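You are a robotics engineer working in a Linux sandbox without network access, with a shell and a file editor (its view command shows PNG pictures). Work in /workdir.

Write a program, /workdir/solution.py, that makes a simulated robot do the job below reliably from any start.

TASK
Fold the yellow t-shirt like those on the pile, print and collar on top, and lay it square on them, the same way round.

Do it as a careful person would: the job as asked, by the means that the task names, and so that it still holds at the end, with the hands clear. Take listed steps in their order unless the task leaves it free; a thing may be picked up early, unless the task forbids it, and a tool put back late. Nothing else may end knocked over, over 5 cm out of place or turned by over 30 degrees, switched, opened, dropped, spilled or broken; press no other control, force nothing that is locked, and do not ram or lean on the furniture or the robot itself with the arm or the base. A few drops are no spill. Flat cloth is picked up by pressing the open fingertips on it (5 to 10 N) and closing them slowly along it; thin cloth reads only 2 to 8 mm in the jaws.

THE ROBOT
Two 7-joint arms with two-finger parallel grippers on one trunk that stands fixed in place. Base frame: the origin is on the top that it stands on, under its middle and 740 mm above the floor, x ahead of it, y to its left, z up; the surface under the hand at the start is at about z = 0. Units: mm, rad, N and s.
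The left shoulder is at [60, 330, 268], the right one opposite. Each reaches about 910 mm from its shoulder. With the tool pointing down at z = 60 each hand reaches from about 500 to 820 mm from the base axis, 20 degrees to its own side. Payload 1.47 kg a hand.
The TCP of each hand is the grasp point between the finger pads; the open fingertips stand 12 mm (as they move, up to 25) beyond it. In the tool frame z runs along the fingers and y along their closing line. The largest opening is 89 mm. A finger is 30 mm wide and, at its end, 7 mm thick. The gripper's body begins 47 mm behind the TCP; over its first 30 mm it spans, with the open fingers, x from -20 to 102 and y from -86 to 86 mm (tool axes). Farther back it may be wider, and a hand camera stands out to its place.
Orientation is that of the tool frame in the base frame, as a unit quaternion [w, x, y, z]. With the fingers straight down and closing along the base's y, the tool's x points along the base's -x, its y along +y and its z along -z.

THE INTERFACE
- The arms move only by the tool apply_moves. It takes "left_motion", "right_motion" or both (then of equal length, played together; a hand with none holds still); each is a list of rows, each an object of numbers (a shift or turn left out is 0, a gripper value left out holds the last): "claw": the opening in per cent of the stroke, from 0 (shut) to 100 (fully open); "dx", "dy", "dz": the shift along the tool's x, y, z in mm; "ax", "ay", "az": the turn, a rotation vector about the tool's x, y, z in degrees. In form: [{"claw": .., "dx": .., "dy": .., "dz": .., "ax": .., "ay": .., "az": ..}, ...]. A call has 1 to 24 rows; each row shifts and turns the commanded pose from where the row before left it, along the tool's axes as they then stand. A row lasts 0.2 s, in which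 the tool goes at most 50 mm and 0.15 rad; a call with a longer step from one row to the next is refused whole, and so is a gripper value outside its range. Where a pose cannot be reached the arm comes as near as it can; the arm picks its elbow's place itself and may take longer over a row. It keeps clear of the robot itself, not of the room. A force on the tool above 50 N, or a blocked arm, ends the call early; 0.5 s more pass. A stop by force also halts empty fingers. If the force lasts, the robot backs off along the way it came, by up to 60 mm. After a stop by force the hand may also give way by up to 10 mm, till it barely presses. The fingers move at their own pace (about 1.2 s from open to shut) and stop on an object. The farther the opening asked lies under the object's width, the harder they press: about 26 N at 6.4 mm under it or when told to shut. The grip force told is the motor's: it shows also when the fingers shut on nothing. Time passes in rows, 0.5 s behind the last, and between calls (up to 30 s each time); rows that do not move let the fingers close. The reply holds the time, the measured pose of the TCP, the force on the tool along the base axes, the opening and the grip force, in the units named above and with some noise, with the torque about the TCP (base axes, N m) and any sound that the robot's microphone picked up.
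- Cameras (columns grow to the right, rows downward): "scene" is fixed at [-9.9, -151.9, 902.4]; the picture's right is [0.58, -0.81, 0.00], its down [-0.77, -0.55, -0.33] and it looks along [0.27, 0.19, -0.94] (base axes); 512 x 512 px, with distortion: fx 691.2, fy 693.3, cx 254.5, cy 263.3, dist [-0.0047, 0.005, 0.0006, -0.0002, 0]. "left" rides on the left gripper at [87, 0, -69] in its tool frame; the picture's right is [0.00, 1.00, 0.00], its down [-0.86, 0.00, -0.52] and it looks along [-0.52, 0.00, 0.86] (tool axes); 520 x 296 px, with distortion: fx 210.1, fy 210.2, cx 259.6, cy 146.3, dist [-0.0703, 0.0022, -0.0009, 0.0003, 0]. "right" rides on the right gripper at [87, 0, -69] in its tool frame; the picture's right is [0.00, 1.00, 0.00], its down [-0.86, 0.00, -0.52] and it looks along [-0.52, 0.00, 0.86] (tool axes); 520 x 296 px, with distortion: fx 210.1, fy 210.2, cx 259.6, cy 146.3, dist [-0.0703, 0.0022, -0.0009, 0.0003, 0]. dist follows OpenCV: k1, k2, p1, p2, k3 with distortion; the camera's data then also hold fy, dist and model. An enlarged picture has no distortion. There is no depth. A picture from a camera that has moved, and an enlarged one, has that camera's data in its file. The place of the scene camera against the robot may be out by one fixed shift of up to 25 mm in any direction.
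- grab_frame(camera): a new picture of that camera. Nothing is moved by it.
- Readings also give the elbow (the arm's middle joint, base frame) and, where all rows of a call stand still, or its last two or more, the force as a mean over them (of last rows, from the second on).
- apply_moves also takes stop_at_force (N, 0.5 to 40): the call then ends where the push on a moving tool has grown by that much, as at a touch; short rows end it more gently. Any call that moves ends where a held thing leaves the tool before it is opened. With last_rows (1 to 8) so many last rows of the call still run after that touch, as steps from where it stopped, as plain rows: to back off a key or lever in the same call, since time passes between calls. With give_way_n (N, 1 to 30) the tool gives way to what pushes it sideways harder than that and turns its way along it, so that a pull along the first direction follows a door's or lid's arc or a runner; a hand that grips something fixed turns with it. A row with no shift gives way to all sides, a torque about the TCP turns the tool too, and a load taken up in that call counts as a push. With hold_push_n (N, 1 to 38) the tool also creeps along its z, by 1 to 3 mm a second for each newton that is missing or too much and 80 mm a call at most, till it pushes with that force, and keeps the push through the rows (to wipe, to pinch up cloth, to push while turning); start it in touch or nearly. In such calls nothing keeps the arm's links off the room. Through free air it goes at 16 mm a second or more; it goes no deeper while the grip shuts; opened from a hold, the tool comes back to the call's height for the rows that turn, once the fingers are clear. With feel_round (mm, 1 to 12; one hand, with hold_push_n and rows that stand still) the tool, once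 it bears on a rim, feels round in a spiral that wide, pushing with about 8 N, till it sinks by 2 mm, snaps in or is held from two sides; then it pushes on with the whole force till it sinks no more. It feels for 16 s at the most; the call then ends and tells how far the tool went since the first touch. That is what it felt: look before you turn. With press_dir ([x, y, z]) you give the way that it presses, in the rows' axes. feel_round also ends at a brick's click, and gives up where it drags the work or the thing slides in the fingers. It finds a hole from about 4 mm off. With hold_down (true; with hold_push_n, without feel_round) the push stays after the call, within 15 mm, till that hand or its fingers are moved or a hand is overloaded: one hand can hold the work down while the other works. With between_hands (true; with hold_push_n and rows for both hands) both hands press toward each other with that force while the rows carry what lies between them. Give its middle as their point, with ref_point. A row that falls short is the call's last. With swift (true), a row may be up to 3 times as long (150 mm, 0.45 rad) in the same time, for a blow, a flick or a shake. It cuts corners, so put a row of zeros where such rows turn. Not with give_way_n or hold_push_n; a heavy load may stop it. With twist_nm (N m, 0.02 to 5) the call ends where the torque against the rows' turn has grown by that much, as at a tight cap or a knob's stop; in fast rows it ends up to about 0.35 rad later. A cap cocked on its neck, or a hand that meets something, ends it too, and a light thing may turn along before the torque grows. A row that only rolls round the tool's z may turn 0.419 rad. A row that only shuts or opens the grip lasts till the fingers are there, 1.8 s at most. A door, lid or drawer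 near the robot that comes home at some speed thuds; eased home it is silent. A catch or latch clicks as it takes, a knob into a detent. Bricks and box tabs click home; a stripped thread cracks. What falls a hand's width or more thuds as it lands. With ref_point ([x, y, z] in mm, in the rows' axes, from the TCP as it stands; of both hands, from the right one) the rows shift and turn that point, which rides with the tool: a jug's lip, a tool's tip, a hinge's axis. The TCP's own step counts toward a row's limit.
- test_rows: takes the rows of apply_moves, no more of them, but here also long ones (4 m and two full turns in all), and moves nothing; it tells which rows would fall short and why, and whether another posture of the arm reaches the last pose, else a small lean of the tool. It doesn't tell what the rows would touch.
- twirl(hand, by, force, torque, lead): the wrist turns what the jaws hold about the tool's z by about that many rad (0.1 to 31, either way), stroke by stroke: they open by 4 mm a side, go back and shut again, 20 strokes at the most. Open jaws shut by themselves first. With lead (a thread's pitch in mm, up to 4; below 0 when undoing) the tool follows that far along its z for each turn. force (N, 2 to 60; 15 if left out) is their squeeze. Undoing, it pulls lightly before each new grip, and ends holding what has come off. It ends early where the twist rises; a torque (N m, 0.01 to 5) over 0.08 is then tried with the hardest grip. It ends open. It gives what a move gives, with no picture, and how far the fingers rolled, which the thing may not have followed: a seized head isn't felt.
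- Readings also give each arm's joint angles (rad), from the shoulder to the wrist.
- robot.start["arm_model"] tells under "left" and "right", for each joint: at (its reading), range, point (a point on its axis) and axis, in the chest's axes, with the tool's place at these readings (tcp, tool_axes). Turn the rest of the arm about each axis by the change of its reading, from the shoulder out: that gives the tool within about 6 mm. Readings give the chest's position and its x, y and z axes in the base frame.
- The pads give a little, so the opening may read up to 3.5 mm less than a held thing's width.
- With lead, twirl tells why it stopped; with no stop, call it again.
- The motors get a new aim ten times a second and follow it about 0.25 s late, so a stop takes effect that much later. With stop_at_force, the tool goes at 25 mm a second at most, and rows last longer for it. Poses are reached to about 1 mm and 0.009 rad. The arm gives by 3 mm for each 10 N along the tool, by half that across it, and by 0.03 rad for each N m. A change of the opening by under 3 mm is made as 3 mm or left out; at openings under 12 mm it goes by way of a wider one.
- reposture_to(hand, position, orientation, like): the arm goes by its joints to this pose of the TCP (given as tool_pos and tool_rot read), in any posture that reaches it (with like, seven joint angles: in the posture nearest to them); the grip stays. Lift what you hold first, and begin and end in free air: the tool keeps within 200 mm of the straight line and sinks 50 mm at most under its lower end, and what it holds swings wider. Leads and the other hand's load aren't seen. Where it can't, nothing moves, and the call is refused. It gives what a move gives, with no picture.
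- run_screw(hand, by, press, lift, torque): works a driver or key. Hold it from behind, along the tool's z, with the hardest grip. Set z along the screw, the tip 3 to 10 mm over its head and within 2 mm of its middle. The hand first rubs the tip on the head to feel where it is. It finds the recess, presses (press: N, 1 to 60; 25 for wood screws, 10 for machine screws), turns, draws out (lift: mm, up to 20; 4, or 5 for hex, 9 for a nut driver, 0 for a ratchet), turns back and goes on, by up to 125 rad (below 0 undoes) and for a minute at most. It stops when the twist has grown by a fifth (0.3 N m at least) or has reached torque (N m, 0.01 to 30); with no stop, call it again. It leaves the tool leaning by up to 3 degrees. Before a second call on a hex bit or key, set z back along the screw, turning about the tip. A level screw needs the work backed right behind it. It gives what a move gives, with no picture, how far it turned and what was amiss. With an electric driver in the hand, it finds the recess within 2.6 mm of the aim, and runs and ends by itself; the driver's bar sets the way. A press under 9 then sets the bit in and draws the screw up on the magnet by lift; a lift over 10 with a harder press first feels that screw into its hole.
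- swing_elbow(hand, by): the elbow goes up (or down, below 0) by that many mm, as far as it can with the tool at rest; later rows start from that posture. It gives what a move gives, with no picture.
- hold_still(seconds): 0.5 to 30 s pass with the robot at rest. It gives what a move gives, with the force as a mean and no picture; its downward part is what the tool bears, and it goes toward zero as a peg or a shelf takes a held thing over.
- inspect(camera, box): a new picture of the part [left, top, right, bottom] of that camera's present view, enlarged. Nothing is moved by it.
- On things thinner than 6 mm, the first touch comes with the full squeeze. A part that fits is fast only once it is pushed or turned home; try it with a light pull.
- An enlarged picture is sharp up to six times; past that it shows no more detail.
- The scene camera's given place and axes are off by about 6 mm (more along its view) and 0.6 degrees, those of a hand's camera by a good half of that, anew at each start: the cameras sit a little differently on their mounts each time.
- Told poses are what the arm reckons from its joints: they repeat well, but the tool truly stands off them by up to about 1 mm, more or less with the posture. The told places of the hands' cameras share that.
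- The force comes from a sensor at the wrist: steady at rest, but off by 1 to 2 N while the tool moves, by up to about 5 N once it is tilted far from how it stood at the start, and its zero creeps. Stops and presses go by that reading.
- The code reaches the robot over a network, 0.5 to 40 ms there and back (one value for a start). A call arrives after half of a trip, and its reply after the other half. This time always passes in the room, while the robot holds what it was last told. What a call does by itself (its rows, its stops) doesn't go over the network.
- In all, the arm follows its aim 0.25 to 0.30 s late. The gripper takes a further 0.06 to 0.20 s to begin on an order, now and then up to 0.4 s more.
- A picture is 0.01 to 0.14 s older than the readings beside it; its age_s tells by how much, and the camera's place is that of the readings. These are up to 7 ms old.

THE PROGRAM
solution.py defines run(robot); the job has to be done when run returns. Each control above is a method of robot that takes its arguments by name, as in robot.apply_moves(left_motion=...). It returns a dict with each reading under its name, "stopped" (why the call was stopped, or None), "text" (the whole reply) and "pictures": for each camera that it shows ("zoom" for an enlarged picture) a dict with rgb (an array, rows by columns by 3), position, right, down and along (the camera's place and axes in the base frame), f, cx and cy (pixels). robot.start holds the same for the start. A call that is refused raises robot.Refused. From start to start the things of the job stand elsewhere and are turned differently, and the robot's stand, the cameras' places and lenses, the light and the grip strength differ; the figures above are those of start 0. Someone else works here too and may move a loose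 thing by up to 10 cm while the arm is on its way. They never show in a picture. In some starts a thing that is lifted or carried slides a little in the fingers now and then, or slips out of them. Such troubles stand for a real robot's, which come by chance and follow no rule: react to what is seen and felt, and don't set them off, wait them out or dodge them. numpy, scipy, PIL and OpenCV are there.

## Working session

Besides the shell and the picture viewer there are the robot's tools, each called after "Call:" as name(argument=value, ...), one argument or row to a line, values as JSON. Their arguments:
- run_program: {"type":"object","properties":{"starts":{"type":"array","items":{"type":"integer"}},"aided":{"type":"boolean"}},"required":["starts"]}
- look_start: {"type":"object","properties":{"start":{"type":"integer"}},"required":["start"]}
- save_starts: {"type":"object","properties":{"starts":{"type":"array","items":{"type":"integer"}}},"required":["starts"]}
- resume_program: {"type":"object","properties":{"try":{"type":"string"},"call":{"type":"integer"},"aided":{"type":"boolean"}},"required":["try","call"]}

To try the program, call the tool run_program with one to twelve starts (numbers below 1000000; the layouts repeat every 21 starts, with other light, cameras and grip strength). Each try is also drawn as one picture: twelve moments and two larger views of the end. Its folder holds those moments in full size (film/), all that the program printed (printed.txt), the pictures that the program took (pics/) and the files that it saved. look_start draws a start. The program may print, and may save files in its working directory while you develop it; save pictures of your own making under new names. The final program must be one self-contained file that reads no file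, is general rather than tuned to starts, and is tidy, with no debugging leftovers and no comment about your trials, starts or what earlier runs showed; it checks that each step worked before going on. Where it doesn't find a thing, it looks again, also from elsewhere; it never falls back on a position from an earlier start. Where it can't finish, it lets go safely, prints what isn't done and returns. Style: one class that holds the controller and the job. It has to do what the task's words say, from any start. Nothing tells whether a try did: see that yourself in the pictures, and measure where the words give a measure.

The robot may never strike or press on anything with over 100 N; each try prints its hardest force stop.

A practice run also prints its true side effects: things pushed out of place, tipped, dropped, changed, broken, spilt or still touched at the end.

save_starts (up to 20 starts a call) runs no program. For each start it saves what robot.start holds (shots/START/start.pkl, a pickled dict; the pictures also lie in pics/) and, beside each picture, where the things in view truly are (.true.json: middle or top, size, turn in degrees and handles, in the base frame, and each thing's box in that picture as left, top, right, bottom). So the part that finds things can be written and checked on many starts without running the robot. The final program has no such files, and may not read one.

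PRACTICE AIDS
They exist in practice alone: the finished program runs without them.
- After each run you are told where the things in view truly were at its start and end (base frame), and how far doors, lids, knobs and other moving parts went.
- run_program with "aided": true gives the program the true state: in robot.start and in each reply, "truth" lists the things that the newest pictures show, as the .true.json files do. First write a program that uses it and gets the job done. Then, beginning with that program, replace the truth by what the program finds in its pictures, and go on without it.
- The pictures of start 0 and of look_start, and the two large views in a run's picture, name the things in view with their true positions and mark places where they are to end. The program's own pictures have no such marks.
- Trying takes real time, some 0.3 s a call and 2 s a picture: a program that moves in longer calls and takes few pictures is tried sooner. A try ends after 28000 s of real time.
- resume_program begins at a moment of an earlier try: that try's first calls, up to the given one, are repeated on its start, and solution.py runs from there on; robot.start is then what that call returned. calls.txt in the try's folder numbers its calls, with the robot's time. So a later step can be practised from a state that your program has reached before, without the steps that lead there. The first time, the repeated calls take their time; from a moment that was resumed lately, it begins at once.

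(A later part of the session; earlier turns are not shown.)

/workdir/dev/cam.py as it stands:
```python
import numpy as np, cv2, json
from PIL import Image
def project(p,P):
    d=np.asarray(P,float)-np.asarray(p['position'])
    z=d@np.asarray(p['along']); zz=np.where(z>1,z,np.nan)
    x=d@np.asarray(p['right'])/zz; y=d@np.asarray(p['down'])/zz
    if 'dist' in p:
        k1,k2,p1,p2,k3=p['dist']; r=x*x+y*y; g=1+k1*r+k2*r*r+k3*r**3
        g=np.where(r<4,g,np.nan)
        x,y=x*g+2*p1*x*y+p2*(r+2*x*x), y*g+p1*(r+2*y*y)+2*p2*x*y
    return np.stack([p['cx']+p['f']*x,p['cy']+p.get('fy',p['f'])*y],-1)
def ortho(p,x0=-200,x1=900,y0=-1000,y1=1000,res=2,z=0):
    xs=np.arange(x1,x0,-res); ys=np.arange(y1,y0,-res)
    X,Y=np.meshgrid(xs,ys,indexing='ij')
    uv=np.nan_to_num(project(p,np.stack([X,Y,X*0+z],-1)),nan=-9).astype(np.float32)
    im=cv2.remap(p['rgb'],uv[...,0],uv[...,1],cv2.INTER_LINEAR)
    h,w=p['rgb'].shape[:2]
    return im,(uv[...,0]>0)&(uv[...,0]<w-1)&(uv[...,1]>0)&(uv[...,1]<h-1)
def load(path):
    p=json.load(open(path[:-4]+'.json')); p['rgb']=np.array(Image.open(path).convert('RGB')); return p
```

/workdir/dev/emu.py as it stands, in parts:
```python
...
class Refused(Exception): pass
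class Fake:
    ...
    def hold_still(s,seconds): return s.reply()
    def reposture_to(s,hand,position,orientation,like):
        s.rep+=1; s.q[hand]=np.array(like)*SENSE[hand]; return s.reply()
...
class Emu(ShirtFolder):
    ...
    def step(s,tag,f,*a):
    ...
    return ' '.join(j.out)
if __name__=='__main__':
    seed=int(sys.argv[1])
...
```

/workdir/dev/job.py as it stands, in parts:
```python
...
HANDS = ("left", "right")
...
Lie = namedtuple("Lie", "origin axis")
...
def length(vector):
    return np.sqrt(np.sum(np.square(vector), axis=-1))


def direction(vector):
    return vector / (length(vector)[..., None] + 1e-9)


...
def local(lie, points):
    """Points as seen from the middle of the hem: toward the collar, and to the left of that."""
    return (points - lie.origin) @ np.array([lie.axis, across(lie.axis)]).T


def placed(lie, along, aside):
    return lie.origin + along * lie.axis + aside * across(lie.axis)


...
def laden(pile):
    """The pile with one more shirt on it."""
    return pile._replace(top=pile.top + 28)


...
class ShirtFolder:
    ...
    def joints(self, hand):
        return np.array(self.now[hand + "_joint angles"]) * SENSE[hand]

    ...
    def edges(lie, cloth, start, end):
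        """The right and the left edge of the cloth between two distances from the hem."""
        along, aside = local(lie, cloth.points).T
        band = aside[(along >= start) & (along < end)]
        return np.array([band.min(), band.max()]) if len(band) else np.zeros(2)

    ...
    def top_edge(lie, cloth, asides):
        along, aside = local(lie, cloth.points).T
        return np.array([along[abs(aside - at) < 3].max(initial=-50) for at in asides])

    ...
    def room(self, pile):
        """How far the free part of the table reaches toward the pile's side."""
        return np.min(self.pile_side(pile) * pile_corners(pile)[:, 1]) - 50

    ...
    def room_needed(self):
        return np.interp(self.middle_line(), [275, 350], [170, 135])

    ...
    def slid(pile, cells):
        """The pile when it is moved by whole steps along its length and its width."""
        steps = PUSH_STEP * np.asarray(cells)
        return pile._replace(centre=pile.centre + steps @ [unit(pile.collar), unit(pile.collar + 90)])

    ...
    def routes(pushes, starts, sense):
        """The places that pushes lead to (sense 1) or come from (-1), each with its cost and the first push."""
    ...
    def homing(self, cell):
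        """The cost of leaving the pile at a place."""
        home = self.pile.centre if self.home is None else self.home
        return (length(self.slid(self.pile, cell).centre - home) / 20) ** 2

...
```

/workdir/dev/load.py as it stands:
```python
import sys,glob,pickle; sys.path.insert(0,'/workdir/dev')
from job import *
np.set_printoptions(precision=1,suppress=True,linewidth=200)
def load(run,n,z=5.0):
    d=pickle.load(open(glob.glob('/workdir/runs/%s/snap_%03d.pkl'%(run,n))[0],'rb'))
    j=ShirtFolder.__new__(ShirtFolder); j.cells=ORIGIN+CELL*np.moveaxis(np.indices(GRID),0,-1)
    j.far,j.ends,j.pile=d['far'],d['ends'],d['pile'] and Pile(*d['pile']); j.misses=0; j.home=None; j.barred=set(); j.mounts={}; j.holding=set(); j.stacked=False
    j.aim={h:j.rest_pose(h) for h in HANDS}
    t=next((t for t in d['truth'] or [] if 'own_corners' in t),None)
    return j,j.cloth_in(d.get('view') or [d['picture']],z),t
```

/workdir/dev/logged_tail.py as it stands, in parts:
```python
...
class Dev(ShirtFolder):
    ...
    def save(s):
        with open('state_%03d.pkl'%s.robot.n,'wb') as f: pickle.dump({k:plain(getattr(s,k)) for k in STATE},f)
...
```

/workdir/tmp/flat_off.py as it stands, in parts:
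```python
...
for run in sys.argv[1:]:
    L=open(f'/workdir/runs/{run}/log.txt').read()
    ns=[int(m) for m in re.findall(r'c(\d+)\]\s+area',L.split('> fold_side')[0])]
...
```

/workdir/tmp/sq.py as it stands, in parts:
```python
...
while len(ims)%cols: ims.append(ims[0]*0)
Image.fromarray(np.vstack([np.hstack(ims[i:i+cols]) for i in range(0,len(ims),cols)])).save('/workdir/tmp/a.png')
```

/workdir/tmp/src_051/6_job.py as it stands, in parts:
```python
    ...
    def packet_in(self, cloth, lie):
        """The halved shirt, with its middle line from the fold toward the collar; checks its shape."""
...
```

```bash
cd /workdir; diff tmp/src_050/6_job.py src/6_job.py | grep -E "total / 2"; for c in 38 59; do grep -E " c$c[0-9]\]" runs/051_start84/moves.txt | cut -c1-300 | sed -E 's/F\[[^]]*\] T\[[^]]*\] //g'; done; sed -n 218,226p runs/051_start84/calls.txt; cat > tmp/r84.py <<'EOF'
import sys,re; sys.path.insert(0,'/workdir/dev')
from load import *
from emu import Emu,Fake,Refused
def packet(run,n,m):
    j0,c,_=load(run,n,10.0); L=open(f'/workdir/runs/{run}/log.txt').read()
    o=re.findall(r'halve Lie\(origin=array\(\[(.*?)\]\), axis=array\(\[(.*?)\]\)',L.split(f'c{n}] packet')[0])[-1]
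    lie=Lie(np.array(eval(o[0])),direction(np.array(eval(o[1]))))
    pk=j0.packet_in(c,Lie(lie.origin,-lie.axis)); st=pickle.load(open(glob.glob(f'/workdir/runs/{run}/snap_{m:03d}.pkl')[0],'rb'))
    p=re.findall(r'c%d\]\s+pile Pile\(centre=array\(\[(.*?)\]\), collar=np.float64\((.*?)\)'%m,L)[-1]
    j=Emu(0,np.random.default_rng(0)); j.far,j.ends=j0.far,j0.ends; j.pile=j0.pile._replace(centre=np.array(eval(p[0])),collar=float(p[1]))
    return j,pk,c
if __name__=='__main__':
    j,pk,c=packet('051_start84',206,209)
    g=j.glide; rp=j.robot.reposture_to
    def rep(hand,position,orientation,like):
        print('   reposture',hand,np.round(position),j.joints(hand))
        if hand=='left' and j.holding and position[1]<-200: raise Refused('x')
        return rp(hand,position,orientation,like)
    j.robot.reposture_to=rep
    f=j.foresee
    def fs(paths):
        r=f(paths)
        if j.holding: print([j.aim[h].round().tolist() for h in HANDS],r[0],r[1],np.round(r[2],1).tolist()[:12],[round(j.joints(h)[2],2) for h in HANDS])
        return r
    j.foresee=fs
    j.step('stack',j.stack,pk); print(j.out)
EOF
python tmp/r84.py
```

```text
<         target = Lie(placed(pile_lie(pile), -total / 2, aside), unit(pile.collar))
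>         target = Lie(placed(pile_lie(pile), 7 - total / 2, aside), unit(pile.collar))
[7137s t=748 c380] apply_moves {'left_motion': 7, 'right_motion': 7} l:[173, -258, 279, -75, -12, -12] o6.0 q3=0.2 e[102, 220, 542] r:[207, -388, 280, -75, 24, -24] o6.4 q3=-0.3 e[-64, -350, 538]  
[7169s t=749 c381] reposture_to {'hand': 'right'} l:[173, -258, 279, -75, -12, -12] o6.0 q3=0.2 e[102, 220, 542] r:[208, -389, 279, -75, 24, -24] o6.4 q3=-0.0 e[-37, -287, 546]  
[7187s t=750 c382] apply_moves {'left_motion': 1, 'right_motion': 1} l:[169, -274, 279, -78, -14, -16] o6.0 q3=0.2 e[106, 209, 536] r:[197, -404, 279, -78, 22, -20] o6.0 q3=-0.1 e[-57, -275, 536]  
[7206s t=751 c383] reposture_to {'hand': 'right'} l:[169, -274, 279, -78, -14, -16] o6.0 q3=0.2 e[106, 210, 536] r:[197, -404, 278, -78, 22, -20] o6.0 q3=-0.0 e[-51, -265, 537]  
[7220s t=752 c384] apply_moves {'left_motion': 1, 'right_motion': 1} l:[165, -289, 280, -81, -16, -20] o6.0 q3=0.2 e[115, 198, 529] r:[185, -421, 278, -81, 20, -16] o6.0 q3=-0.1 e[-69, -256, 526]  
[7254s t=754 c386] apply_moves {'left_motion': 3} l:[166, -289, 280, -81, -16, -20] o35.2 q3=0.2 e[115, 198, 529] r:[186, -421, 278, -81, 20, -16] o6.0 q3=-0.1 e[-69, -256, 526]  
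[7271s t=755 c387] apply_moves {'left_motion': 2} l:[165, -289, 359, -81, -16, -20] o35.2 q3=0.2 e[118, 194, 526] r:[186, -421, 278, -81, 20, -16] o6.0 q3=-0.1 e[-69, -256, 526]  
[7313s t=758 c388] reposture_to {'hand': 'left'} l:[401, 439, 260, 0, 0, 0] o35.2 q3=-0.0 e[-6, 311, 558] r:[186, -421, 278, -81, 20, -16] o6.0 q3=-0.1 e[-69, -256, 526]  
[7328s t=759 c389] reposture_to {'hand': 'right'} l:[401, 439, 260, 0, 0, 0] o35.2 q3=-0.0 e[-6, 311, 558] r:[186, -421, 279, -81, 20, -16] o6.0 q3=-0.0 e[-58, -241, 527]  
[8999s t=1174 c590] apply_moves {'left_motion': 4, 'right_motion': 4} l:[291, 156, 15, 7, 0, -8] o57.2 q3=-0.3 e[61, 357, 564] r:[423, 176, 19, 7, 12, -9] o56.8 q3=0.0 e[226, -109, 379]  
[9046s t=1177 c591] apply_moves {'left_motion': 9, 'right_motion': 9, 'hold_push_n': 7.0} l:[295, 126, 8, 7, 0, -8] o4.8 q3=-0.3 e[81, 329, 565] r:[426, 144, 10, 7, 12, -16] o3.6 q3=-0.0 e[225, -107, 377]  
[9072s t=1178 c592] apply_moves {'left_motion': 4, 'right_motion': 4} l:[294, 118, 92, 7, 0, 0] o4.4 q3=-0.1 e[32, 375, 561] r:[427, 133, 92, 7, 12, 0] o3.2 q3=0.1 e[211, -171, 469]  
[9140s t=1184 c593] apply_moves {'left_motion': 24, 'right_motion': 24} l:[202, -137, 287, -47, 0, 0] o4.4 q3=0.1 e[79, 272, 559] r:[291, -237, 285, -47, 24, -4] o3.2 q3=-0.2 e[-40, -373, 545]  
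[9165s t=1186 c594] apply_moves {'left_motion': 8, 'right_motion': 8} l:[170, -251, 286, -74, 0, -12] o4.4 q3=0.2 e[117, 176, 516] r:[204, -384, 283, -74, 24, -24] o3.2 q3=-0.4 e[-68, -361, 535]  
[9177s t=1187 c595] reposture_to {'hand': 'right'} l:[170, -251, 286, -74, 0, -12] o4.4 q3=0.2 e[117, 176, 516] r:[208, -383, 285, -74, 24, -24] o3.2 q3=0.0 e[-39, -287, 545]  
[9185s t=1188 c596] apply_moves {'left_motion': 1, 'right_motion': 1} l:[167, -265, 286, -77, -3, -16] o4.4 q3=0.2 e[121, 176, 516] r:[198, -397, 285, -77, 22, -21] o3.2 q3=-0.0 e[-56, -278, 537]  
[9192s t=1189 c597] reposture_to {'hand': 'right'} l:[167, -265, 287, -77, -3, -15] o4.4 q3=0.2 e[121, 176, 516] r:[198, -397, 285, -77, 22, -21] o3.2 q3=-0.0 e[-53, -272, 537]  
[9198s t=1190 c598] apply_moves {'left_motion': 1, 'right_motion': 1} l:[164, -278, 286, -80, -7, -19] o4.4 q3=0.2 e[126, 176, 514] r:[188, -412, 284, -80, 21, -17] o3.2 q3=-0.1 e[-66, -258, 528]  
218 438.7 s apply_moves
219 440.9 s apply_moves
220 442.2 s reposture_to
221 443.2 s apply_moves
222 444.1 s apply_moves
223 445.9 s apply_moves
224 447.0 s apply_moves
225 449.4 s reposture_to
226 450.6 s apply_moves
   reposture left [241. 143. 134.] [ 0.31 -0.41  0.    2.28 -0.    1.28  0.31]
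   reposture right [ 420. -220.  305.] [-0.31 -0.41 -0.    2.28 -0.    1.28 -0.31]
   reposture right [491. 164. 135.] [ 0.3  -0.35  0.    2.17 -0.    1.32  0.27]
[[301.0, 123.0, 2.0, 4.0, -0.0, -8.0], [436.0, 132.0, 2.0, 4.0, 12.0, -16.0]] 4 None [0.1, 0.1, 0.0, 0.0, 0.0] [np.float64(0.41), np.float64(-0.01)]
[[301.0, 112.0, 90.0, 4.0, 0.0, 0.0], [436.0, 120.0, 90.0, 4.0, 12.0, 0.0]] 24 None [0.0, 0.0, 0.0, 0.0, 0.0, 0.0, 0.0, 0.0, 0.0, 0.0, 0.0, 0.0] [np.float64(0.25), np.float64(0.06)]
[[207.0, -143.0, 288.0, -49.0, 0.0, 0.0], [295.0, -244.0, 288.0, -49.0, 24.0, -4.0]] 8 right [0.0, 0.0, 0.0, 0.0, 0.0, 0.0, 0.0, 0.0, 0.0, 0.6, 2.9, 6.6] [np.float64(-0.01), np.float64(-0.21)]
[[173.0, -257.0, 288.0, -75.0, 0.0, -12.0], [209.0, -388.0, 288.0, -75.0, 24.0, -24.0]] 0 right [0.0, 0.6, 2.9, 6.6, 10.9, 15.6, 20.1, 24.2] [np.float64(-0.1), np.float64(-0.4)]
   reposture right [ 221. -395.  309.] [ 0.1  -0.6  -0.4   2.29 -0.06  1.97  1.04]
[[173.0, -257.0, 288.0, -75.0, 0.0, -12.0], [209.0, -388.0, 288.0, -75.0, 24.0, -24.0]] 2 right [0.0, 0.0, 0.3, 1.2, 2.6, 4.2, 5.7, 7.0] [np.float64(-0.1), np.float64(-0.0)]
[[167.0, -284.0, 288.0, -80.0, -7.0, -19.0], [189.0, -417.0, 288.0, -80.0, 21.0, -17.0]] 0 right [0.3, 1.2, 2.6, 4.2, 5.7, 7.0] [np.float64(-0.15), np.float64(-0.09)]
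   reposture right [ 198. -424.  310.] [-0.5  -0.67 -0.09  2.36 -0.    1.91  0.79]
[[167.0, -284.0, 288.0, -80.0, -7.0, -19.0], [189.0, -417.0, 288.0, -80.0, 21.0, -17.0]] 1 right [0.0, 0.3, 1.0, 1.9, 2.7, 3.4] [np.float64(-0.15), np.float64(-0.0)]
[[164.0, -298.0, 288.0, -83.0, -10.0, -22.0], [180.0, -431.0, 288.0, -83.0, 19.0, -14.0]] 0 right [0.3, 1.0, 1.9, 2.7, 3.4] [np.float64(-0.17), np.float64(-0.05)]
   reposture right [ 186. -438.  311.] [-0.67 -0.73 -0.05  2.39  0.01  1.88  0.71]
[[164.0, -298.0, 288.0, -83.0, -10.0, -22.0], [180.0, -431.0, 288.0, -83.0, 19.0, -14.0]] 0 right [0.1, 0.4, 0.9, 1.4, 1.8] [np.float64(-0.17), np.float64(-0.0)]
[[161.0, -311.0, 288.0, -86.0, -14.0, -26.0], [170.0, -445.0, 288.0, -86.0, 17.0, -10.0]] 0 right [0.4, 0.9, 1.4, 1.8] [np.float64(-0.2), np.float64(-0.05)]
   reposture right [ 175. -452.  311.] [-0.78 -0.77 -0.05  2.41  0.01  1.85  0.66]
[[161.0, -311.0, 288.0, -86.0, -14.0, -26.0], [170.0, -445.0, 288.0, -86.0, 17.0, -10.0]] 1 right [0.0, 0.2, 0.4, 0.6] [np.float64(-0.2), np.float64(-0.0)]
[[157.0, -325.0, 288.0, -89.0, -17.0, -29.0], [160.0, -459.0, 288.0, -89.0, 15.0, -7.0]] 0 right [0.2, 0.4, 0.6] [np.float64(-0.23), np.float64(-0.05)]
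   reposture right [ 163. -466.  312.] [-0.9  -0.82 -0.05  2.43  0.02  1.82  0.6 ]
[[157.0, -325.0, 288.0, -89.0, -17.0, -29.0], [160.0, -459.0, 288.0, -89.0, 15.0, -7.0]] 2 None [0.0, 0.0, 0.0] [np.float64(-0.23), np.float64(-0.0)]
   reposture left [ 166. -345.  306.] [-1.02  0.73 -0.3   0.97 -0.54  1.4   0.62]
[[151.0, -352.0, 288.0, -94.0, -24.0, -36.0], [141.0, -488.0, 288.0, -94.0, 12.0, 0.0]] 18 None [0.0, 0.0, 0.0, 0.1, 0.1, 0.0, 0.0, 0.0, 0.0, 0.0, 0.0, 0.0] [np.float64(-0.3), np.float64(-0.11)]
   reposture left [400. 440. 285.] [-1.04  0.86 -0.08  0.93 -0.28  1.08  0.93]
   reposture right [379.  -0. 504.] [-1.   -0.3   0.48  2.34  0.04  1.26  1.07]Traceback (most recent call last):
  File "/workdir/tmp/r84.py", line 26, in <module>
    j.step('stack',j.stack,pk); print(j.out)
    ~~~~~~^^^^^^^^^^^^^^^^^^^^
  File "/workdir/dev/emu.py", line 66, in step
    try: s.see_shirt()
         ~~~~~~~~~~~^^
  File "/workdir/dev/emu.py", line 50, in see_shirt
    s.look(above([s.middle_line(),np.clip(s.spot[1],-520,520)],0),90,590.); return s.heap
                                                                                   ^^^^^^
AttributeError: 'Emu' object has no attribute 'heap'
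```

```bash
cd /workdir; cat > tmp/r104.py <<'EOF'
import sys,re; sys.path.insert(0,'/workdir/dev')
from load import *
from emu import Emu
for n,home in ((34,None),(47,1)):
    j0,c,_=load('051_start104',n); j=Emu(20,np.random.default_rng(0)); j.far,j.ends,j.pile=j0.far,j0.ends,j0.pile
    if home: j.home=np.array([268.3,86.3])
    pushes=j.pushes(j.pile,c); there=j.routes(pushes,{(0,0):0.},1)
    homes={cell:j.homing(cell) for cell in product(range(-26,27),repeat=2) if j.homing(cell)<3}
    back=j.routes(j.pushes(laden(j.pile)),homes,-1)
    print(j.pile,j.far,len(there),len(back),j.room(j.pile),j.room_needed(),[(p.kind) for p in pushes if any(abs(a)+abs(b)<=1 for a,b in p.works)])
    for a in range(-9,7):
        print(f'{j.slid(j.pile,(a,0)).centre.round()}'.ljust(14),''.join('O' if (a,b)==(0,0) else '#' if (a,b) in there and (a,b) in back else 't' if (a,b) in there else 'b' if (a,b) in back else '.' for b in range(-20,14)))
EOF
python tmp/r104.py; grep -E " c3[5-9]\]" runs/051_start104/moves.txt | cut -c1-300; grep -E "shove|pile Pile" runs/047_start62/log.txt runs/046_start41/log.txt runs/047_start41/log.txt 2>/dev/null| cut -c1-190
```

```text
Pile(centre=array([268.33,  86.34]), collar=np.float64(-164.21924591064453), length=np.float64(217.22719158876083), width=np.float64(182.91646920192522), top=np.float64(58.96142984457624), mark=array([-40.38,   0.48]), skew=0.0) 572.0 262 442 -81.20812664337073 135.0 [('left', 0, (0, 15, -26, 1.3)), ('left', 0, (0, 15, 0, 0.5)), ('left', 0, (0, 15, 26, 1.3)), ('left', 0, (0, 24, 0, 1.0)), ('left', 0, (1, 6, -26, 1.0)), ('left', 0, (1, 6, 0, 0.2)), ('left', 0, (1, 6, 26, 1.0)), ('left', 0, (1, 12, 0, 0.0)), ('left', 3, (0, 15, -26, 1.3)), ('left', 3, (0, 15, 0, 0.5)), ('left', 3, (0, 15, 26, 1.3)), ('left', 3, (0, 24, 0, 1.0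)), ('left', 3, (1, 6, -26, 1.0)), ('left', 3, (1, 6, 0, 0.2)), ('left', 3, (1, 6, 26, 1.0)), ('left', 3, (1, 12, 0, 0.0)), ('right', 0, (0, 15, -26, 1.3)), ('right', 0, (0, 15, 0, 0.5)), ('right', 0, (0, 15, 26, 1.3)), ('right', 0, (0, 24, 0, 1.0)), ('right', 0, (1, 6, -26, 1.0)), ('right', 0, (1, 6, 0, 0.2)), ('right', 0, (1, 6, 26, 1.0)), ('right', 0, (1, 12, 0, 0.0)), ('right', 1, (0, 15, -26, 1.3)), ('right', 1, (0, 15, 0, 0.5)), ('right', 1, (0, 15, 26, 1.3)), ('right', 1, (0, 24, 0, 1.0)), ('right', 1, (1, 6, -26, 1.0)), ('right', 1, (1, 6, 0, 0.2)), ('right', 1, (1, 6, 26, 1.0)), ('right', 1, (1, 12, 0, 0.0)), ('right', 3, (0, 15, -26, 1.3)), ('right', 3, (0, 15, 0, 0.5)), ('right', 3, (1, 6, -26, 1.0)), ('right', 3, (1, 6, 0, 0.2)), ('right', 3, (1, 6, 26, 1.0)), ('right', 3, (1, 12, 0, 0.0))]
[442. 135.]    ....###################...........
[422. 130.]    ....#######################.......
[403. 124.]    ....######################bbbb....
[384. 119.]    ....#####################bbbbbbbbb
[365. 114.]    ...######################bbbbbbbbb
[345. 108.]    ...######################bbbbbbbbb
[326. 103.]    ...tttttttttt############bbbbbbbbb
[307.  97.]    ............t###########bbbbbbbbbb
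[288.  92.]    .............###########bbbbbbbbbb
[268.  86.]    ..............######O###bbbbbbbbbb
[249.  81.]    ..............ttt#######bbbbbbbbbb
[230.  75.]    ..............tttt######bbbbbbbbbb
[211.  70.]    ..............ttttt#####bbbbbbbbbb
[191.  65.]    .................tttt###bbbbbbbbbb
[172.  59.]    ....................tttt..........
[153.  54.]    ..................................
Pile(centre=array([237.5 , 206.11]), collar=np.float64(-165.96375560760498), length=np.float64(217.22719158876083), width=np.float64(182.91646920192522), top=np.float64(58.96142984457624), mark=array([-40.38,   0.48]), skew=0.0) 572.0 1 404 41.034968254040635 135.0 [('left', 0, (0, 15, -26, 1.3)), ('left', 0, (0, 15, 0, 0.5)), ('left', 0, (0, 15, 26, 1.3)), ('left', 0, (0, 24, 0, 1.0)), ('left', 0, (1, 6, -26, 1.0)), ('left', 0, (1, 6, 0, 0.2)), ('left', 0, (1, 6, 26, 1.0)), ('left', 0, (1, 12, 0, 0.0)), ('left', 3, (0, 15, -26, 1.3)), ('left', 3, (0, 15, 0, 0.5)), ('left', 3, (0, 15, 26, 1.3)), ('left', 3, (0, 24, 0, 1.0)), ('left', 3, (1, 6, -26, 1.0)), ('left', 3, (1, 6, 0, 0.2)), ('left', 3, (1, 6, 26, 1.0)), ('left', 3, (1, 12, 0, 0.0)), ('right', 0, (0, 15, -26, 1.3)), ('right', 0, (0, 15, 0, 0.5)), ('right', 0, (0, 15, 26, 1.3)), ('right', 0, (1, 6, -26, 1.0)), ('right', 0, (1, 6, 0, 0.2)), ('right', 0, (1, 6, 26, 1.0)), ('right', 0, (1, 12, 0, 0.0)), ('right', 1, (1, 6, 26, 1.0)), ('right', 2, (1, 6, -26, 1.0)), ('right', 3, (0, 15, -26, 1.3)), ('right', 3, (0, 15, 0, 0.5)), ('right', 3, (1, 6, -26, 1.0)), ('right', 3, (1, 6, 0, 0.2)), ('right', 3, (1, 6, 26, 1.0)), ('right', 3, (1, 12, 0, 0.0))]
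[412. 250.]    ..........bbbbbbbbbbbbbbbbbbbb....
[393. 245.]    ..........bbbbbbbbbbbbbbbbbbbbbbbb
[373. 240.]    ..........bbbbbbbbbbbbbbbbbbbbbbbb
[354. 235.]    ..........bbbbbbbbbbbbbbbbbbbbbbbb
[335. 230.]    .........bbbbbbbbbbbbbbbbbbbbbbbbb
[315. 226.]    .........bbbbbbbbbbbbbbbbbbbbbbbbb
[296. 221.]    ...................bbbbbbbbbbbbbbb
[276. 216.]    ...................bbbbbbbbbbbbbbb
[257. 211.]    ...................bbbbbbbbbbbbbbb
[237. 206.]    ....................Obbbbbbbbbbbbb
[218. 201.]    .......................bbbbbbbbbbb
[199. 196.]    ........................bbbbbbbbbb
[179. 192.]    .........................bbbbbbbbb
[160. 187.]    ...........................bbbbbbb
[140. 182.]    ..................................
[121. 177.]    ..................................
[79s t=46 c35] reposture_to {'hand': 'right'} l:[400, 440, 260, 0, 0, 0] F[-0.2, -0.3, 0.1] T[0.05, -0.04, 0.0] o88.7 q3=-0.0 e[-6, 310, 558] r:[400, -439, 261, 0, 0, 0] F[0.2, 0.3, 0.1] T[-0.03, 0.03, 0.0] o88.7 q3=-0.0 e[-6, -311, 558]  
[82s t=48 c36] reposture_to {'hand': 'left'} l:[302, -35, 114, -74, 12, 0] F[0.5, -0.2, 0.5] T[0.0, 0.08, 0.01] o88.7 q3=0.0 e[114, 245, 548] r:[400, -439, 261, 0, 0, 0] F[0.0, 0.3, 0.2] T[-0.04, 0.0, 0.0] o88.7 q3=-0.0 e[-6, -311, 558]  
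[84s t=49 c37] apply_moves {'left_motion': 5} l:[301, -31, -7, -74, 12, 0] F[0.0, -0.1, 0.4] T[-0.02, 0.0, 0.0] o88.7 q3=0.0 e[149, 196, 518] r:[400, -439, 261, 0, 0, 0] F[0.0, 0.2, 0.1] T[-0.03, 0.01, 0.0] o88.7 q3=-0.0 e[-6, -311, 558]  
[100s t=56 c38] apply_moves {'left_motion': 8, 'stop_at_force': 25} l:[262, 107, -6, -74, 12, 0] F[-0.3, -1.2, 0.5] T[0.02, -0.03, -0.01] o88.7 q3=0.0 e[105, 276, 557] r:[400, -439, 261, 0, 0, 0] F[0.0, 0.4, 0.1] T[-0.05, 0.0, 0.0] o88.7 q3=-0.0 e[-6, -311, 558]  
[104s t=57 c39] apply_moves {'left_motion': 6} l:[269, 82, 124, -74, 12, 0] F[-0.4, 0.4, 0.3] T[-0.07, -0.06, -0.02] o88.7 q3=0.0 e[52, 337, 566] r:[400, -439, 261, 0, 0, 0] F[0.0, 0.5, 0.1] T[-0.07, 0.01, 0.0] o88.7 q3=-0.0 e[-6, -311, 558]  
runs/047_start62/log.txt:[50s t=31 c29]   pile Pile(centre=array([265.9,  87.9]), collar=np.float64(-163.30075645446777), length=np.float64(217.11303378383036), width=np.float64(181.85027495
runs/047_start62/log.txt:[63s t=38 c34] > shove 3 ('right', array([237.2, 183.6,  -5.9, 106.7,  12. ,   0. ]), array([0, 1])) plans 16/0.05
runs/047_start62/log.txt:[90s t=56 c42]   pile Pile(centre=array([288.1,  29.1]), collar=np.float64(-158.74949836730957), length=np.float64(217.11303378383036), width=np.float64(181.85027495
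runs/047_start62/log.txt:[101s t=61 c46] > shove 7 ('left', array([178.5, -13.5,  -7.4, 201.3,   6. ,   0. ]), array([-1,  0])) plans 19/0.04
runs/047_start62/log.txt:[142s t=84 c54]   pile Pile(centre=array([427.4,  89.5]), collar=np.float64(-156.8014087677002), length=np.float64(217.11303378383036), width=np.float64(181.85027495
runs/047_start62/log.txt:[151s t=87 c58] > shove 16 ('left', array([466.8,  -2.3,  -5.9, 293.2,  12. ,   0. ]), array([ 0, -1])) plans 20/0.04
runs/047_start62/log.txt:[211s t=116 c66]   pile Pile(centre=array([300.2, 385.1]), collar=np.float64(-157.963773727417), length=np.float64(217.11303378383036), width=np.float64(181.85027495
runs/047_start62/log.txt:[1327s t=308 c167]   pile Pile(centre=array([300.6, 384.8]), collar=np.float64(-157.24902153015137), length=np.float64(217.11303378383036), width=np.float64(181.8502
runs/047_start62/log.txt:[1739s t=351 c191] > shove 13 ('left', array([261.9, 476.9,  -7.4, 112.8,   6. ,   0. ]), array([0, 1]))
runs/047_start62/log.txt:[1998s t=373 c198]   pile Pile(centre=array([424.1, 138.6]), collar=np.float64(-153.43494987487793), length=np.float64(217.11303378383036), width=np.float64(181.8502
runs/047_start62/log.txt:[2000s t=373 c198] > shove 1 ('left', array([468.8,  49.2,  -5.9, 296.6,  12. ,   0. ]), array([ 0, -1]))
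runs/047_start62/log.txt:[2044s t=385 c205]   pile Pile(centre=array([418.3, 148.1]), collar=np.float64(-153.43494987487793), length=np.float64(217.11303378383036), width=np.float64(181.8502
runs/047_start62/log.txt:[2045s t=385 c205] > shove 8 ('left', array([523.4, 200.7,  -7.4,  26.6,   6. ,   0. ]), array([1, 0]))
runs/047_start62/log.txt:[2179s t=401 c212]   pile Pile(centre=array([281.6,  73.8]), collar=np.float64(-150.52410888671875), length=np.float64(217.11303378383036), width=np.float64(181.8502
runs/046_start41/log.txt:[56s t=31 c29]   pile Pile(centre=array([265.2,  85.5]), collar=np.float64(-164.5387830734253), length=np.float64(218.96368453796114), width=np.float64(183.837732670
runs/046_start41/log.txt:[446s t=70 c50] > shove 22 ('right', array([238.3, 182.8,  -5.9, 105.5,  12. ,   0. ]), array([0, 1])) plans 7/0.05
runs/046_start41/log.txt:[519s t=104 c60]   pile Pile(centre=array([ 389. , -335.7]), collar=np.float64(-161.5650520324707), length=np.float64(218.96368453796114), width=np.float64(183.83773
```

```bash
cd /workdir; grep -E " c314\]" runs/051_start99/moves.txt | cut -c230-900; sed -n 314,324p runs/051_start99/calls.txt; grep -l "blocked" runs/0[45]*/moves.txt; grep -h "blocked" runs/04[5-9]*/moves.txt runs/05*/moves.txt | sed -E 's/T\[[^]]*\] //g' | cut -c1-330; ls runs/051_start99/film; grep -E " c1(6[4-9]|7[0-9]|80)\]" runs/051_start86/moves.txt | sed -E 's/T\[[^]]*\] //g'| cut -c1-260
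```

```text
 T[0.04, 0.08, -0.02] o4.4 q3=-0.1 e[77, -126, 484] stopped in row 7 (right hand): the arm was blocked (forearm on the other arm); the commanded pose is now the measured one ['the right forearm leant on something, up to 15 N', 'stops so far: 1', 'stopped in row 7 (right hand): the arm was blocked (forearm on the other arm); the commanded pose is now the measured one']
runs/042_start10/moves.txt
runs/046_start21/moves.txt
runs/047_start62/moves.txt
runs/051_start99/moves.txt
[1518s t=281 c148] apply_moves {'left_motion': 7, 'right_motion': 7, 'hold_push_n': 7.0} l:[412, -149, 5, -1, 0, 19] F[0.2, 0.7, 2.4] o3.6 q3=-0.1 e[195, 103, 405] r:[332, -82, 52, 146, 13, -27] F[-2.7, -0.3, -4.7] o4.1 q3=0.9 e[25, -279, 559] stopped in row 7 (right hand): the arm was blocked; the commanded pose is now the meas
[1673s t=343 c184] apply_moves {'left_motion': 2, 'right_motion': 2} l:[168, 407, 84, -67, -24, -12] F[1.2, 0.1, 0.8] o40.3 q3=-0.4 e[-78, 245, 518] r:[229, 270, 89, -68, 12, 12] F[-0.4, 0.1, 0.5] o40.3 q3=0.1 e[112, -165, 510] stopped in row 2 (left hand): the arm was blocked; the commanded pose is now the measured one ['the le
[5949s t=590 c314] apply_moves {'left_motion': 7, 'right_motion': 7, 'hold_push_n': 7.0} l:[310, 189, 5, 7, 0, -8] F[-0.3, -1.0, 2.8] o4.0 q3=-0.1 e[64, 332, 566] r:[189, 165, 6, -174, 12, 15] F[0.6, 0.0, 1.0] o4.4 q3=-0.1 e[77, -126, 484] stopped in row 7 (right hand): the arm was blocked (forearm on the other arm); the command
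00_0s.png
01_30s.png
02_58s.png
03_92s.png
04_119s.png
05_149s.png
06_186s.png
07_235s.png
08_296s.png
09_394s.png
10_494s.png
11_593s.png
[2758s t=310 c164] apply_moves {'left_motion': 1} l:[284, -172, 10, 1, -12, 20] F[-0.1, 0.1, 3.1] o9.3 q3=-0.1 e[116, 99, 448] r:[414, -173, 11, 0, 12, 20] F[-1.4, -1.8, 4.2] o8.1 q3=0.1 e[170, -311, 544]  
[2814s t=312 c165] apply_moves {'left_motion': 4, 'right_motion': 4} l:[280, -164, 91, 0, 0, 0] F[0.5, 0.1, -0.5] o8.7 q3=0.0 e[122, 190, 523] r:[415, -162, 92, 1, 24, 12] F[-1.6, -0.1, -1.0] o7.8 q3=0.1 e[165, -307, 546]  
[2987s t=317 c166] apply_moves {'left_motion': 24, 'right_motion': 24} l:[292, 235, 282, -41, 12, -10] F[0.3, -0.7, -0.7] o8.7 q3=-0.5 e[6, 461, 530] r:[391, 148, 282, -53, 24, 0] F[-1.1, 0.2, -0.5] o7.1 q3=0.3 e[162, -248, 536]  
[3024s t=318 c167] apply_moves {'left_motion': 2, 'right_motion': 2} l:[297, 284, 282, -47, 12, -12] F[-0.4, -1.2, -0.5] o8.7 q3=-0.6 e[-2, 472, 522] r:[386, 186, 282, -62, 24, 0] F[-1.0, 0.2, -0.6] o7.1 q3=0.3 e[163, -237, 531]  
[3079s t=320 c168] reposture_to {'hand': 'left'} l:[296, 284, 280, -47, 12, -12] F[-0.2, -1.2, -0.6] o8.7 q3=0.0 e[-43, 346, 547] r:[385, 185, 281, -62, 24, 0] F[-1.1, 0.2, -0.5] o7.1 q3=0.3 e[162, -237, 532]  
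[3193s t=324 c169] apply_moves {'left_motion': 11, 'right_motion': 11} l:[331, 579, 281, -85, 0, -3] F[-0.2, -1.1, -0.2] o8.7 q3=-0.7 e[-27, 373, 549] r:[341, 445, 282, -74, 33, 21] F[-0.8, 0.0, 0.3] o7.1 q3=0.1 e[151, -102, 436]  
[3238s t=325 c170] reposture_to {'hand': 'left'} l:[331, 578, 280, -85, 0, -3] F[-0.2, -0.8, 0.0] o8.7 q3=-0.0 e[22, 302, 562] r:[341, 445, 282, -74, 33, 21] F[-0.8, 0.5, 0.3] o7.1 q3=0.1 e[151, -102, 436]  
[3260s t=326 c171] apply_moves {'left_motion': 1, 'right_motion': 1} l:[335, 607, 281, -89, 0, 0] F[-0.5, -1.4, 0.1] o8.7 q3=-0.1 e[28, 311, 563] r:[336, 471, 283, -74, 36, 24] F[-1.4, 1.1, 0.6] o6.8 q3=0.1 e[146, -87, 416]  
[3299s t=328 c172] hold_still {'seconds': 1.0} l:[335, 607, 281, -89, 0, 0] F[-0.3, -1.1, 0.0] o8.7 q3=-0.1 e[28, 311, 563] r:[336, 472, 282, -73, 36, 24] F[-0.9, 0.8, 0.2] o6.8 q3=0.0 e[146, -87, 417]  
[3469s t=332 c173] apply_moves {'left_motion': 17, 'right_motion': 17} l:[158, 603, 85, -89, 0, 0] F[0.4, -1.0, 0.4] o8.7 q3=-0.5 e[-19, 280, 551] r:[159, 468, 86, -89, 36, -24] F[-0.3, 0.5, 0.3] o6.8 q3=0.5 e[177, -71, 358]  
[3518s t=334 c174] apply_moves {'left_motion': 3, 'right_motion': 3} l:[158, 603, 85, -89, 0, 0] F[0.0, -0.3, 0.2] o39.7 q3=-0.5 e[-19, 280, 551] r:[158, 468, 85, -89, 36, -24] F[-1.5, -0.6, -0.2] o39.7 q3=0.5 e[177, -71, 358]  
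[3562s t=336 c175] apply_moves {'left_motion': 16, 'right_motion': 16} l:[98, 602, 85, -74, 0, 0] F[0.4, 0.1, -0.1] o39.7 q3=-0.5 e[-25, 248, 541] r:[111, 467, 86, -77, 55, -33] F[-0.6, -0.4, 1.2] o39.7 q3=0.8 e[209, -76, 310]  ["right hand out of reach, appro
[3625s t=339 c176] reposture_to {'hand': 'right'} l:[98, 602, 85, -74, 0, 0] F[0.3, -0.2, -0.2] o39.7 q3=-0.5 e[-25, 248, 541] r:[399, -441, 260, 0, 0, 0] F[-0.3, -0.4, 0.4] o39.7 q3=-0.0 e[-7, -310, 557]  
[3644s t=341 c177] reposture_to {'hand': 'left'} l:[158, 534, 360, 0, -12, 0] F[0.4, 0.3, 0.0] o39.7 q3=-0.0 e[6, 143, 493] r:[400, -440, 260, 0, 0, 0] F[-0.4, 0.0, 0.0] o39.7 q3=-0.0 e[-6, -310, 558]  
[3646s t=343 c178] apply_moves {'left_motion': 1} l:[158, 534, 361, 0, -12, 0] F[0.1, 0.4, 0.2] o88.7 q3=-0.0 e[6, 143, 493] r:[400, -440, 260, 0, 0, 0] F[-0.6, 0.0, -0.1] o39.7 q3=-0.0 e[-6, -310, 558]  
```

View /workdir/runs/051_start99/film.png

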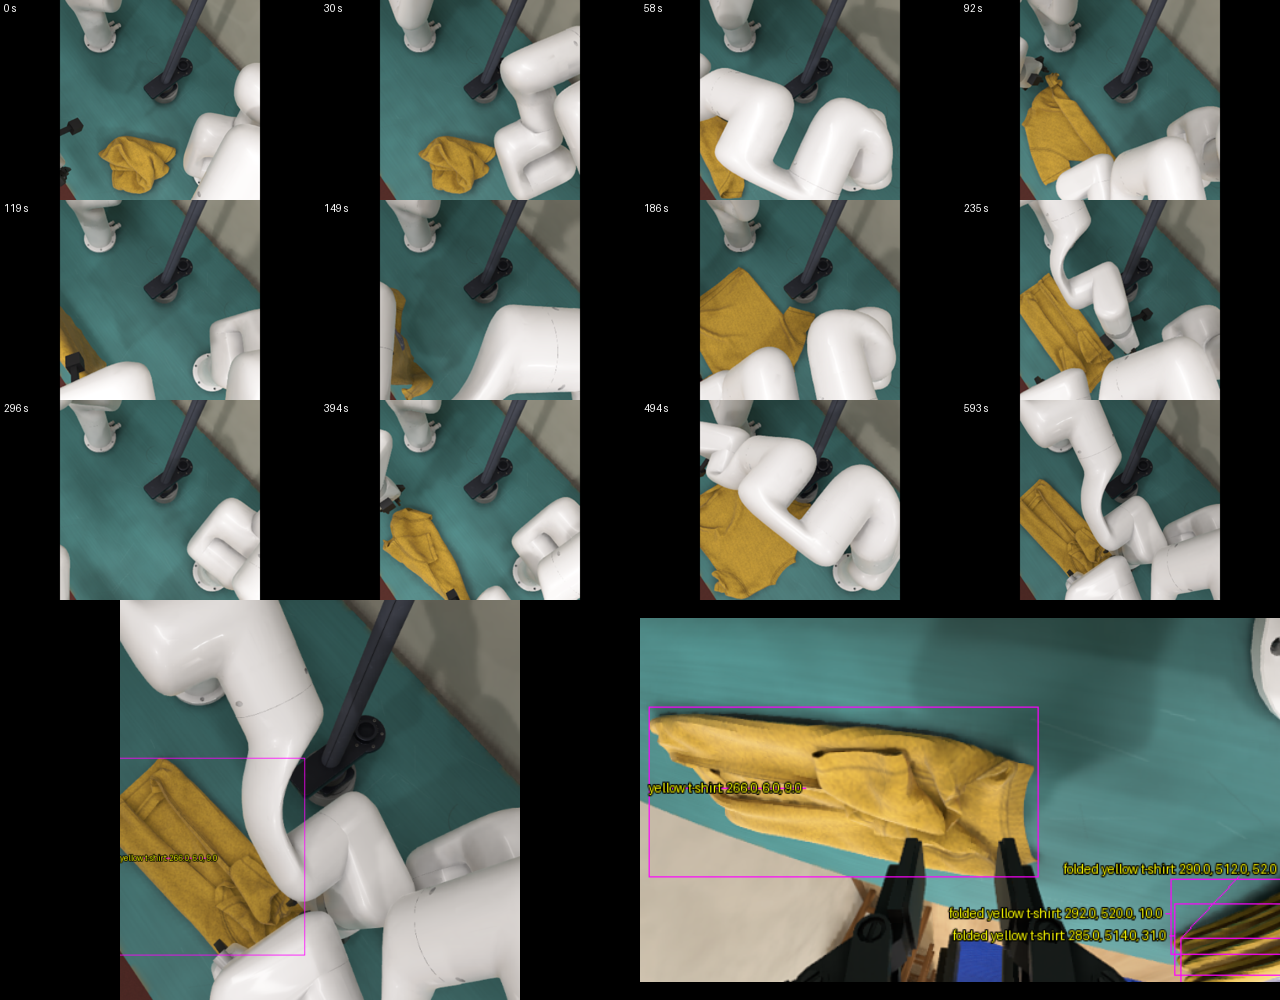

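```bash
cd /workdir; cat > tmp/hem.py <<'EOF'
import sys,re; sys.path.insert(0,'/workdir/dev')
from load import *
from cam import ortho
from PIL import Image
ims=[]
for d in sorted(glob.glob('/workdir/runs/05[01]_start*')):
    run=d.split('/')[-1]; L=open(d+'/log.txt').read()
    for m in re.finditer(r'c(\d+)\] picks',L):
        n=int(m.group(1)); pre=L[:m.start()]; ns=int(re.findall(r'c(\d+)\] strip widths',pre)[-1])
        o=re.findall(r'halve Lie\(origin=array\(\[(.*?)\]\), axis=array\(\[(.*?)\]\)',pre)[-1]
        lie=Lie(np.array(eval(o[0])),direction(np.array(eval(o[1]))))
        j,c,_=load(run,n,10.); 
        try: pk=j.packet_in(c,Lie(lie.origin,-lie.axis))
        except Mishap: continue
        _,s,_=load(run,ns); hem=j.top_edge(pk.lie,s,pk.picks[:,1]); 
        g=re.search(r'grip \[(.*?)\]',L[m.end():]); g=eval(g.group(1))
        hs=[placed(pk.lie,*p) for p in pk.picks]
        mv=open(d+'/moves.txt').read(); cn=re.search(r'c(\d+)\]\s+grip',L[m.end():]).group(1)
        line=[l for l in mv.split('\n') if f' c{cn}]' in l][0]; lp=np.array(eval(re.search(r'l:(\[.*?\])',line).group(1))); rp=np.array(eval(re.search(r'r:(\[.*?\])',line).group(1)))
        if length(lp[:2]-hs[0])>length(lp[:2]-hs[1]): g=g[::-1]; lp,rp=rp,lp
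        e=j.edges(pk.lie,s,pk.picks[0,0]-30,pk.picks[0,0]-10)
        print(run,n,'grip',g,'hem-pick',(hem-pk.picks[:,0]).round(),'hem side margin',(abs(e-pk.picks[:,1])).round(),'top-pick',(j.top_edge(pk.lie,c,pk.picks[:,1])-pk.picks[:,0]).round(),'end',[ (local(pk.lie,q[:2])[0]-pk.picks[0,0]).round() for q in (lp,rp)],'z',lp[2],rp[2],'pitch',lp[4],rp[4],'roll',lp[5],rp[5])
        if min(g)<5.3 or len(ims)<2:
            cc=placed(pk.lie,150,0).round().astype(int); box=(cc[0]-130,cc[0]+130,cc[1]-130,cc[1]+130)
            for k in (ns,n):
                im=ortho(pickle.load(open(d+'/snap_%03d.pkl'%k,'rb'))['picture'],*box,1.0,8)[0].copy()
                for h,gg in zip(hs,g): p=(int(box[3]-h[1]),int(box[1]-h[0])); cv2.circle(im,p,3,(255,0,0),-1); cv2.putText(im,str(gg),(p[0]+5,p[1]),0,.45,(255,0,0),1)
                cv2.putText(im,run[9:]+' c%d'%k,(4,14),0,.5,(255,255,255),1); ims.append(im)
cols=6
while len(ims)%cols: ims.append(ims[0]*0)
Image.fromarray(np.vstack([np.hstack(ims[i:i+cols]) for i in range(0,len(ims),cols)])).save('/workdir/tmp/a.png')
EOF
python tmp/hem.py | sed 's/np.float64//g'
```

```text
050_start72 154 grip (8.0, 7.7) hem-pick [8. 9.] hem side margin [22. 20.] top-pick [18. 19.] end [(-31.0), (-30.0)] z 9 11 pitch -12 12 roll 20 20
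050_start73 139 grip (7.1, 6.5) hem-pick [13. 16.] hem side margin [21. 20.] top-pick [19. 14.] end [(-32.0), (-31.0)] z 9 12 pitch -12 12 roll 20 20
050_start75 149 grip (6.4, 6.0) hem-pick [12.  7.] hem side margin [26. 20.] top-pick [10. 19.] end [(-31.0), (-29.0)] z 10 11 pitch 12 0 roll -16 -20
050_start80 156 grip (7.2, 7.2) hem-pick [17. 14.] hem side margin [19. 19.] top-pick [17. 12.] end [(-31.0), (-31.0)] z 11 11 pitch -12 12 roll 20 20
050_start81 194 grip (8.0, 5.2) hem-pick [13.  4.] hem side margin [24. 13.] top-pick [19. 17.] end [(-31.0), (-32.0)] z 9 10 pitch -12 11 roll 20 20
051_start103 536 grip (7.9, 7.3) hem-pick [11. 13.] hem side margin [16. 16.] top-pick [19. 15.] end [(-29.0), (-31.0)] z 8 11 pitch 0 12 roll 20 20
051_start84 206 grip (6.8, 7.2) hem-pick [10. 19.] hem side margin [21. 26.] top-pick [10. 17.] end [(-31.0), (-30.0)] z 11 8 pitch 12 0 roll -16 -8
051_start84 367 grip (7.2, 6.4) hem-pick [13. 17.] hem side margin [21. 19.] top-pick [17. 19.] end [(-30.0), (-30.0)] z 11 8 pitch 12 0 roll -17 -8
051_start84 581 grip (3.6, 4.8) hem-pick [ 5. 19.] hem side margin [20. 21.] top-pick [ 9. 19.] end [(-29.0), (-31.0)] z 10 8 pitch 12 0 roll -16 -8
051_start85 277 grip (7.5, 4.4) hem-pick [-3. 15.] hem side margin [20. 14.] top-pick [19. 13.] end [(-30.0), (-30.0)] z 8 8 pitch 0 12 roll 20 10
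051_start85 446 grip (8.2, 3.1) hem-pick [-1. 17.] hem side margin [21. 16.] top-pick [13. 17.] end [(-31.0), (-29.0)] z 8 8 pitch 0 12 roll 20 12
051_start86 155 grip (9.3, 8.1) hem-pick [14. 19.] hem side margin [19. 21.] top-pick [18. 19.] end [(-32.0), (-30.0)] z 10 11 pitch -12 12 roll 20 20
051_start86 337 grip (5.3, 8.4) hem-pick [11. 25.] hem side margin [17. 16.] top-pick [13. 19.] end [(-30.0), (-31.0)] z 10 10 pitch -12 12 roll 20 20
051_start86 504 grip (6.8, 9.3) hem-pick [17. 15.] hem side margin [19. 18.] top-pick [17. 19.] end [(-30.0), (-32.0)] z 10 10 pitch -12 12 roll 20 20
051_start86 658 grip (7.1, 5.6) hem-pick [17. 15.] hem side margin [22. 20.] top-pick [19. 17.] end [(-30.0), (-30.0)] z 10 10 pitch -12 12 roll 20 20
051_start89 305 grip (7.6, 7.2) hem-pick [ 8. 22.] hem side margin [16. 17.] top-pick [16. 18.] end [(-31.0), (-31.0)] z 9 11 pitch -12 12 roll 20 20
051_start90 153 grip (8.5, 8.5) hem-pick [17. 11.] hem side margin [20. 22.] top-pick [17. 17.] end [(-30.0), (-32.0)] z 12 10 pitch -12 12 roll 20 20
051_start90 330 grip (6.4, 6.4) hem-pick [15. 15.] hem side margin [12. 22.] top-pick [19. 15.] end [(-30.0), (-32.0)] z 11 9 pitch -12 12 roll 19 20
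051_start92 164 grip (5.5, 7.6) hem-pick [ 7. 19.] hem side margin [21. 22.] top-pick [ 9. 19.] end [(-25.0), (-29.0)] z 12 12 pitch 12 12 roll -4 -20
051_start93 145 grip (6.9, 8.5) hem-pick [11. 11.] hem side margin [29. 27.] top-pick [19. 19.] end [(-31.0), (-30.0)] z 12 12 pitch -12 12 roll 20 20
051_start94 141 grip (3.6, 6.0) hem-pick [-9.  1.] hem side margin [28.  8.] top-pick [ 5. 19.] end [(-31.0), (-31.0)] z 11 9 pitch -12 11 roll 20 20
051_start94 295 grip (4.0, 4.4) hem-pick [10. 15.] hem side margin [16. 14.] top-pick [11. 19.] end [(-32.0), (-30.0)] z 8 14 pitch 0 24 roll 20 20
051_start94 550 grip (8.0, 6.8) hem-pick [ 7. 15.] hem side margin [25. 19.] top-pick [19. 17.] end [(-30.0), (-31.0)] z 12 11 pitch -12 12 roll 20 20
051_start97 316 grip (6.1, 7.1) hem-pick [ 3. 16.] hem side margin [23. 18.] top-pick [11. 18.] end [(-31.0), (-30.0)] z 11 10 pitch -12 12 roll 20 20
051_start99 150 grip (8.0, 4.8) hem-pick [-6.  5.] hem side margin [26. 11.] top-pick [19. 16.] end [(-30.0), (-30.0)] z 8 13 pitch 0 12 roll 20 20
```

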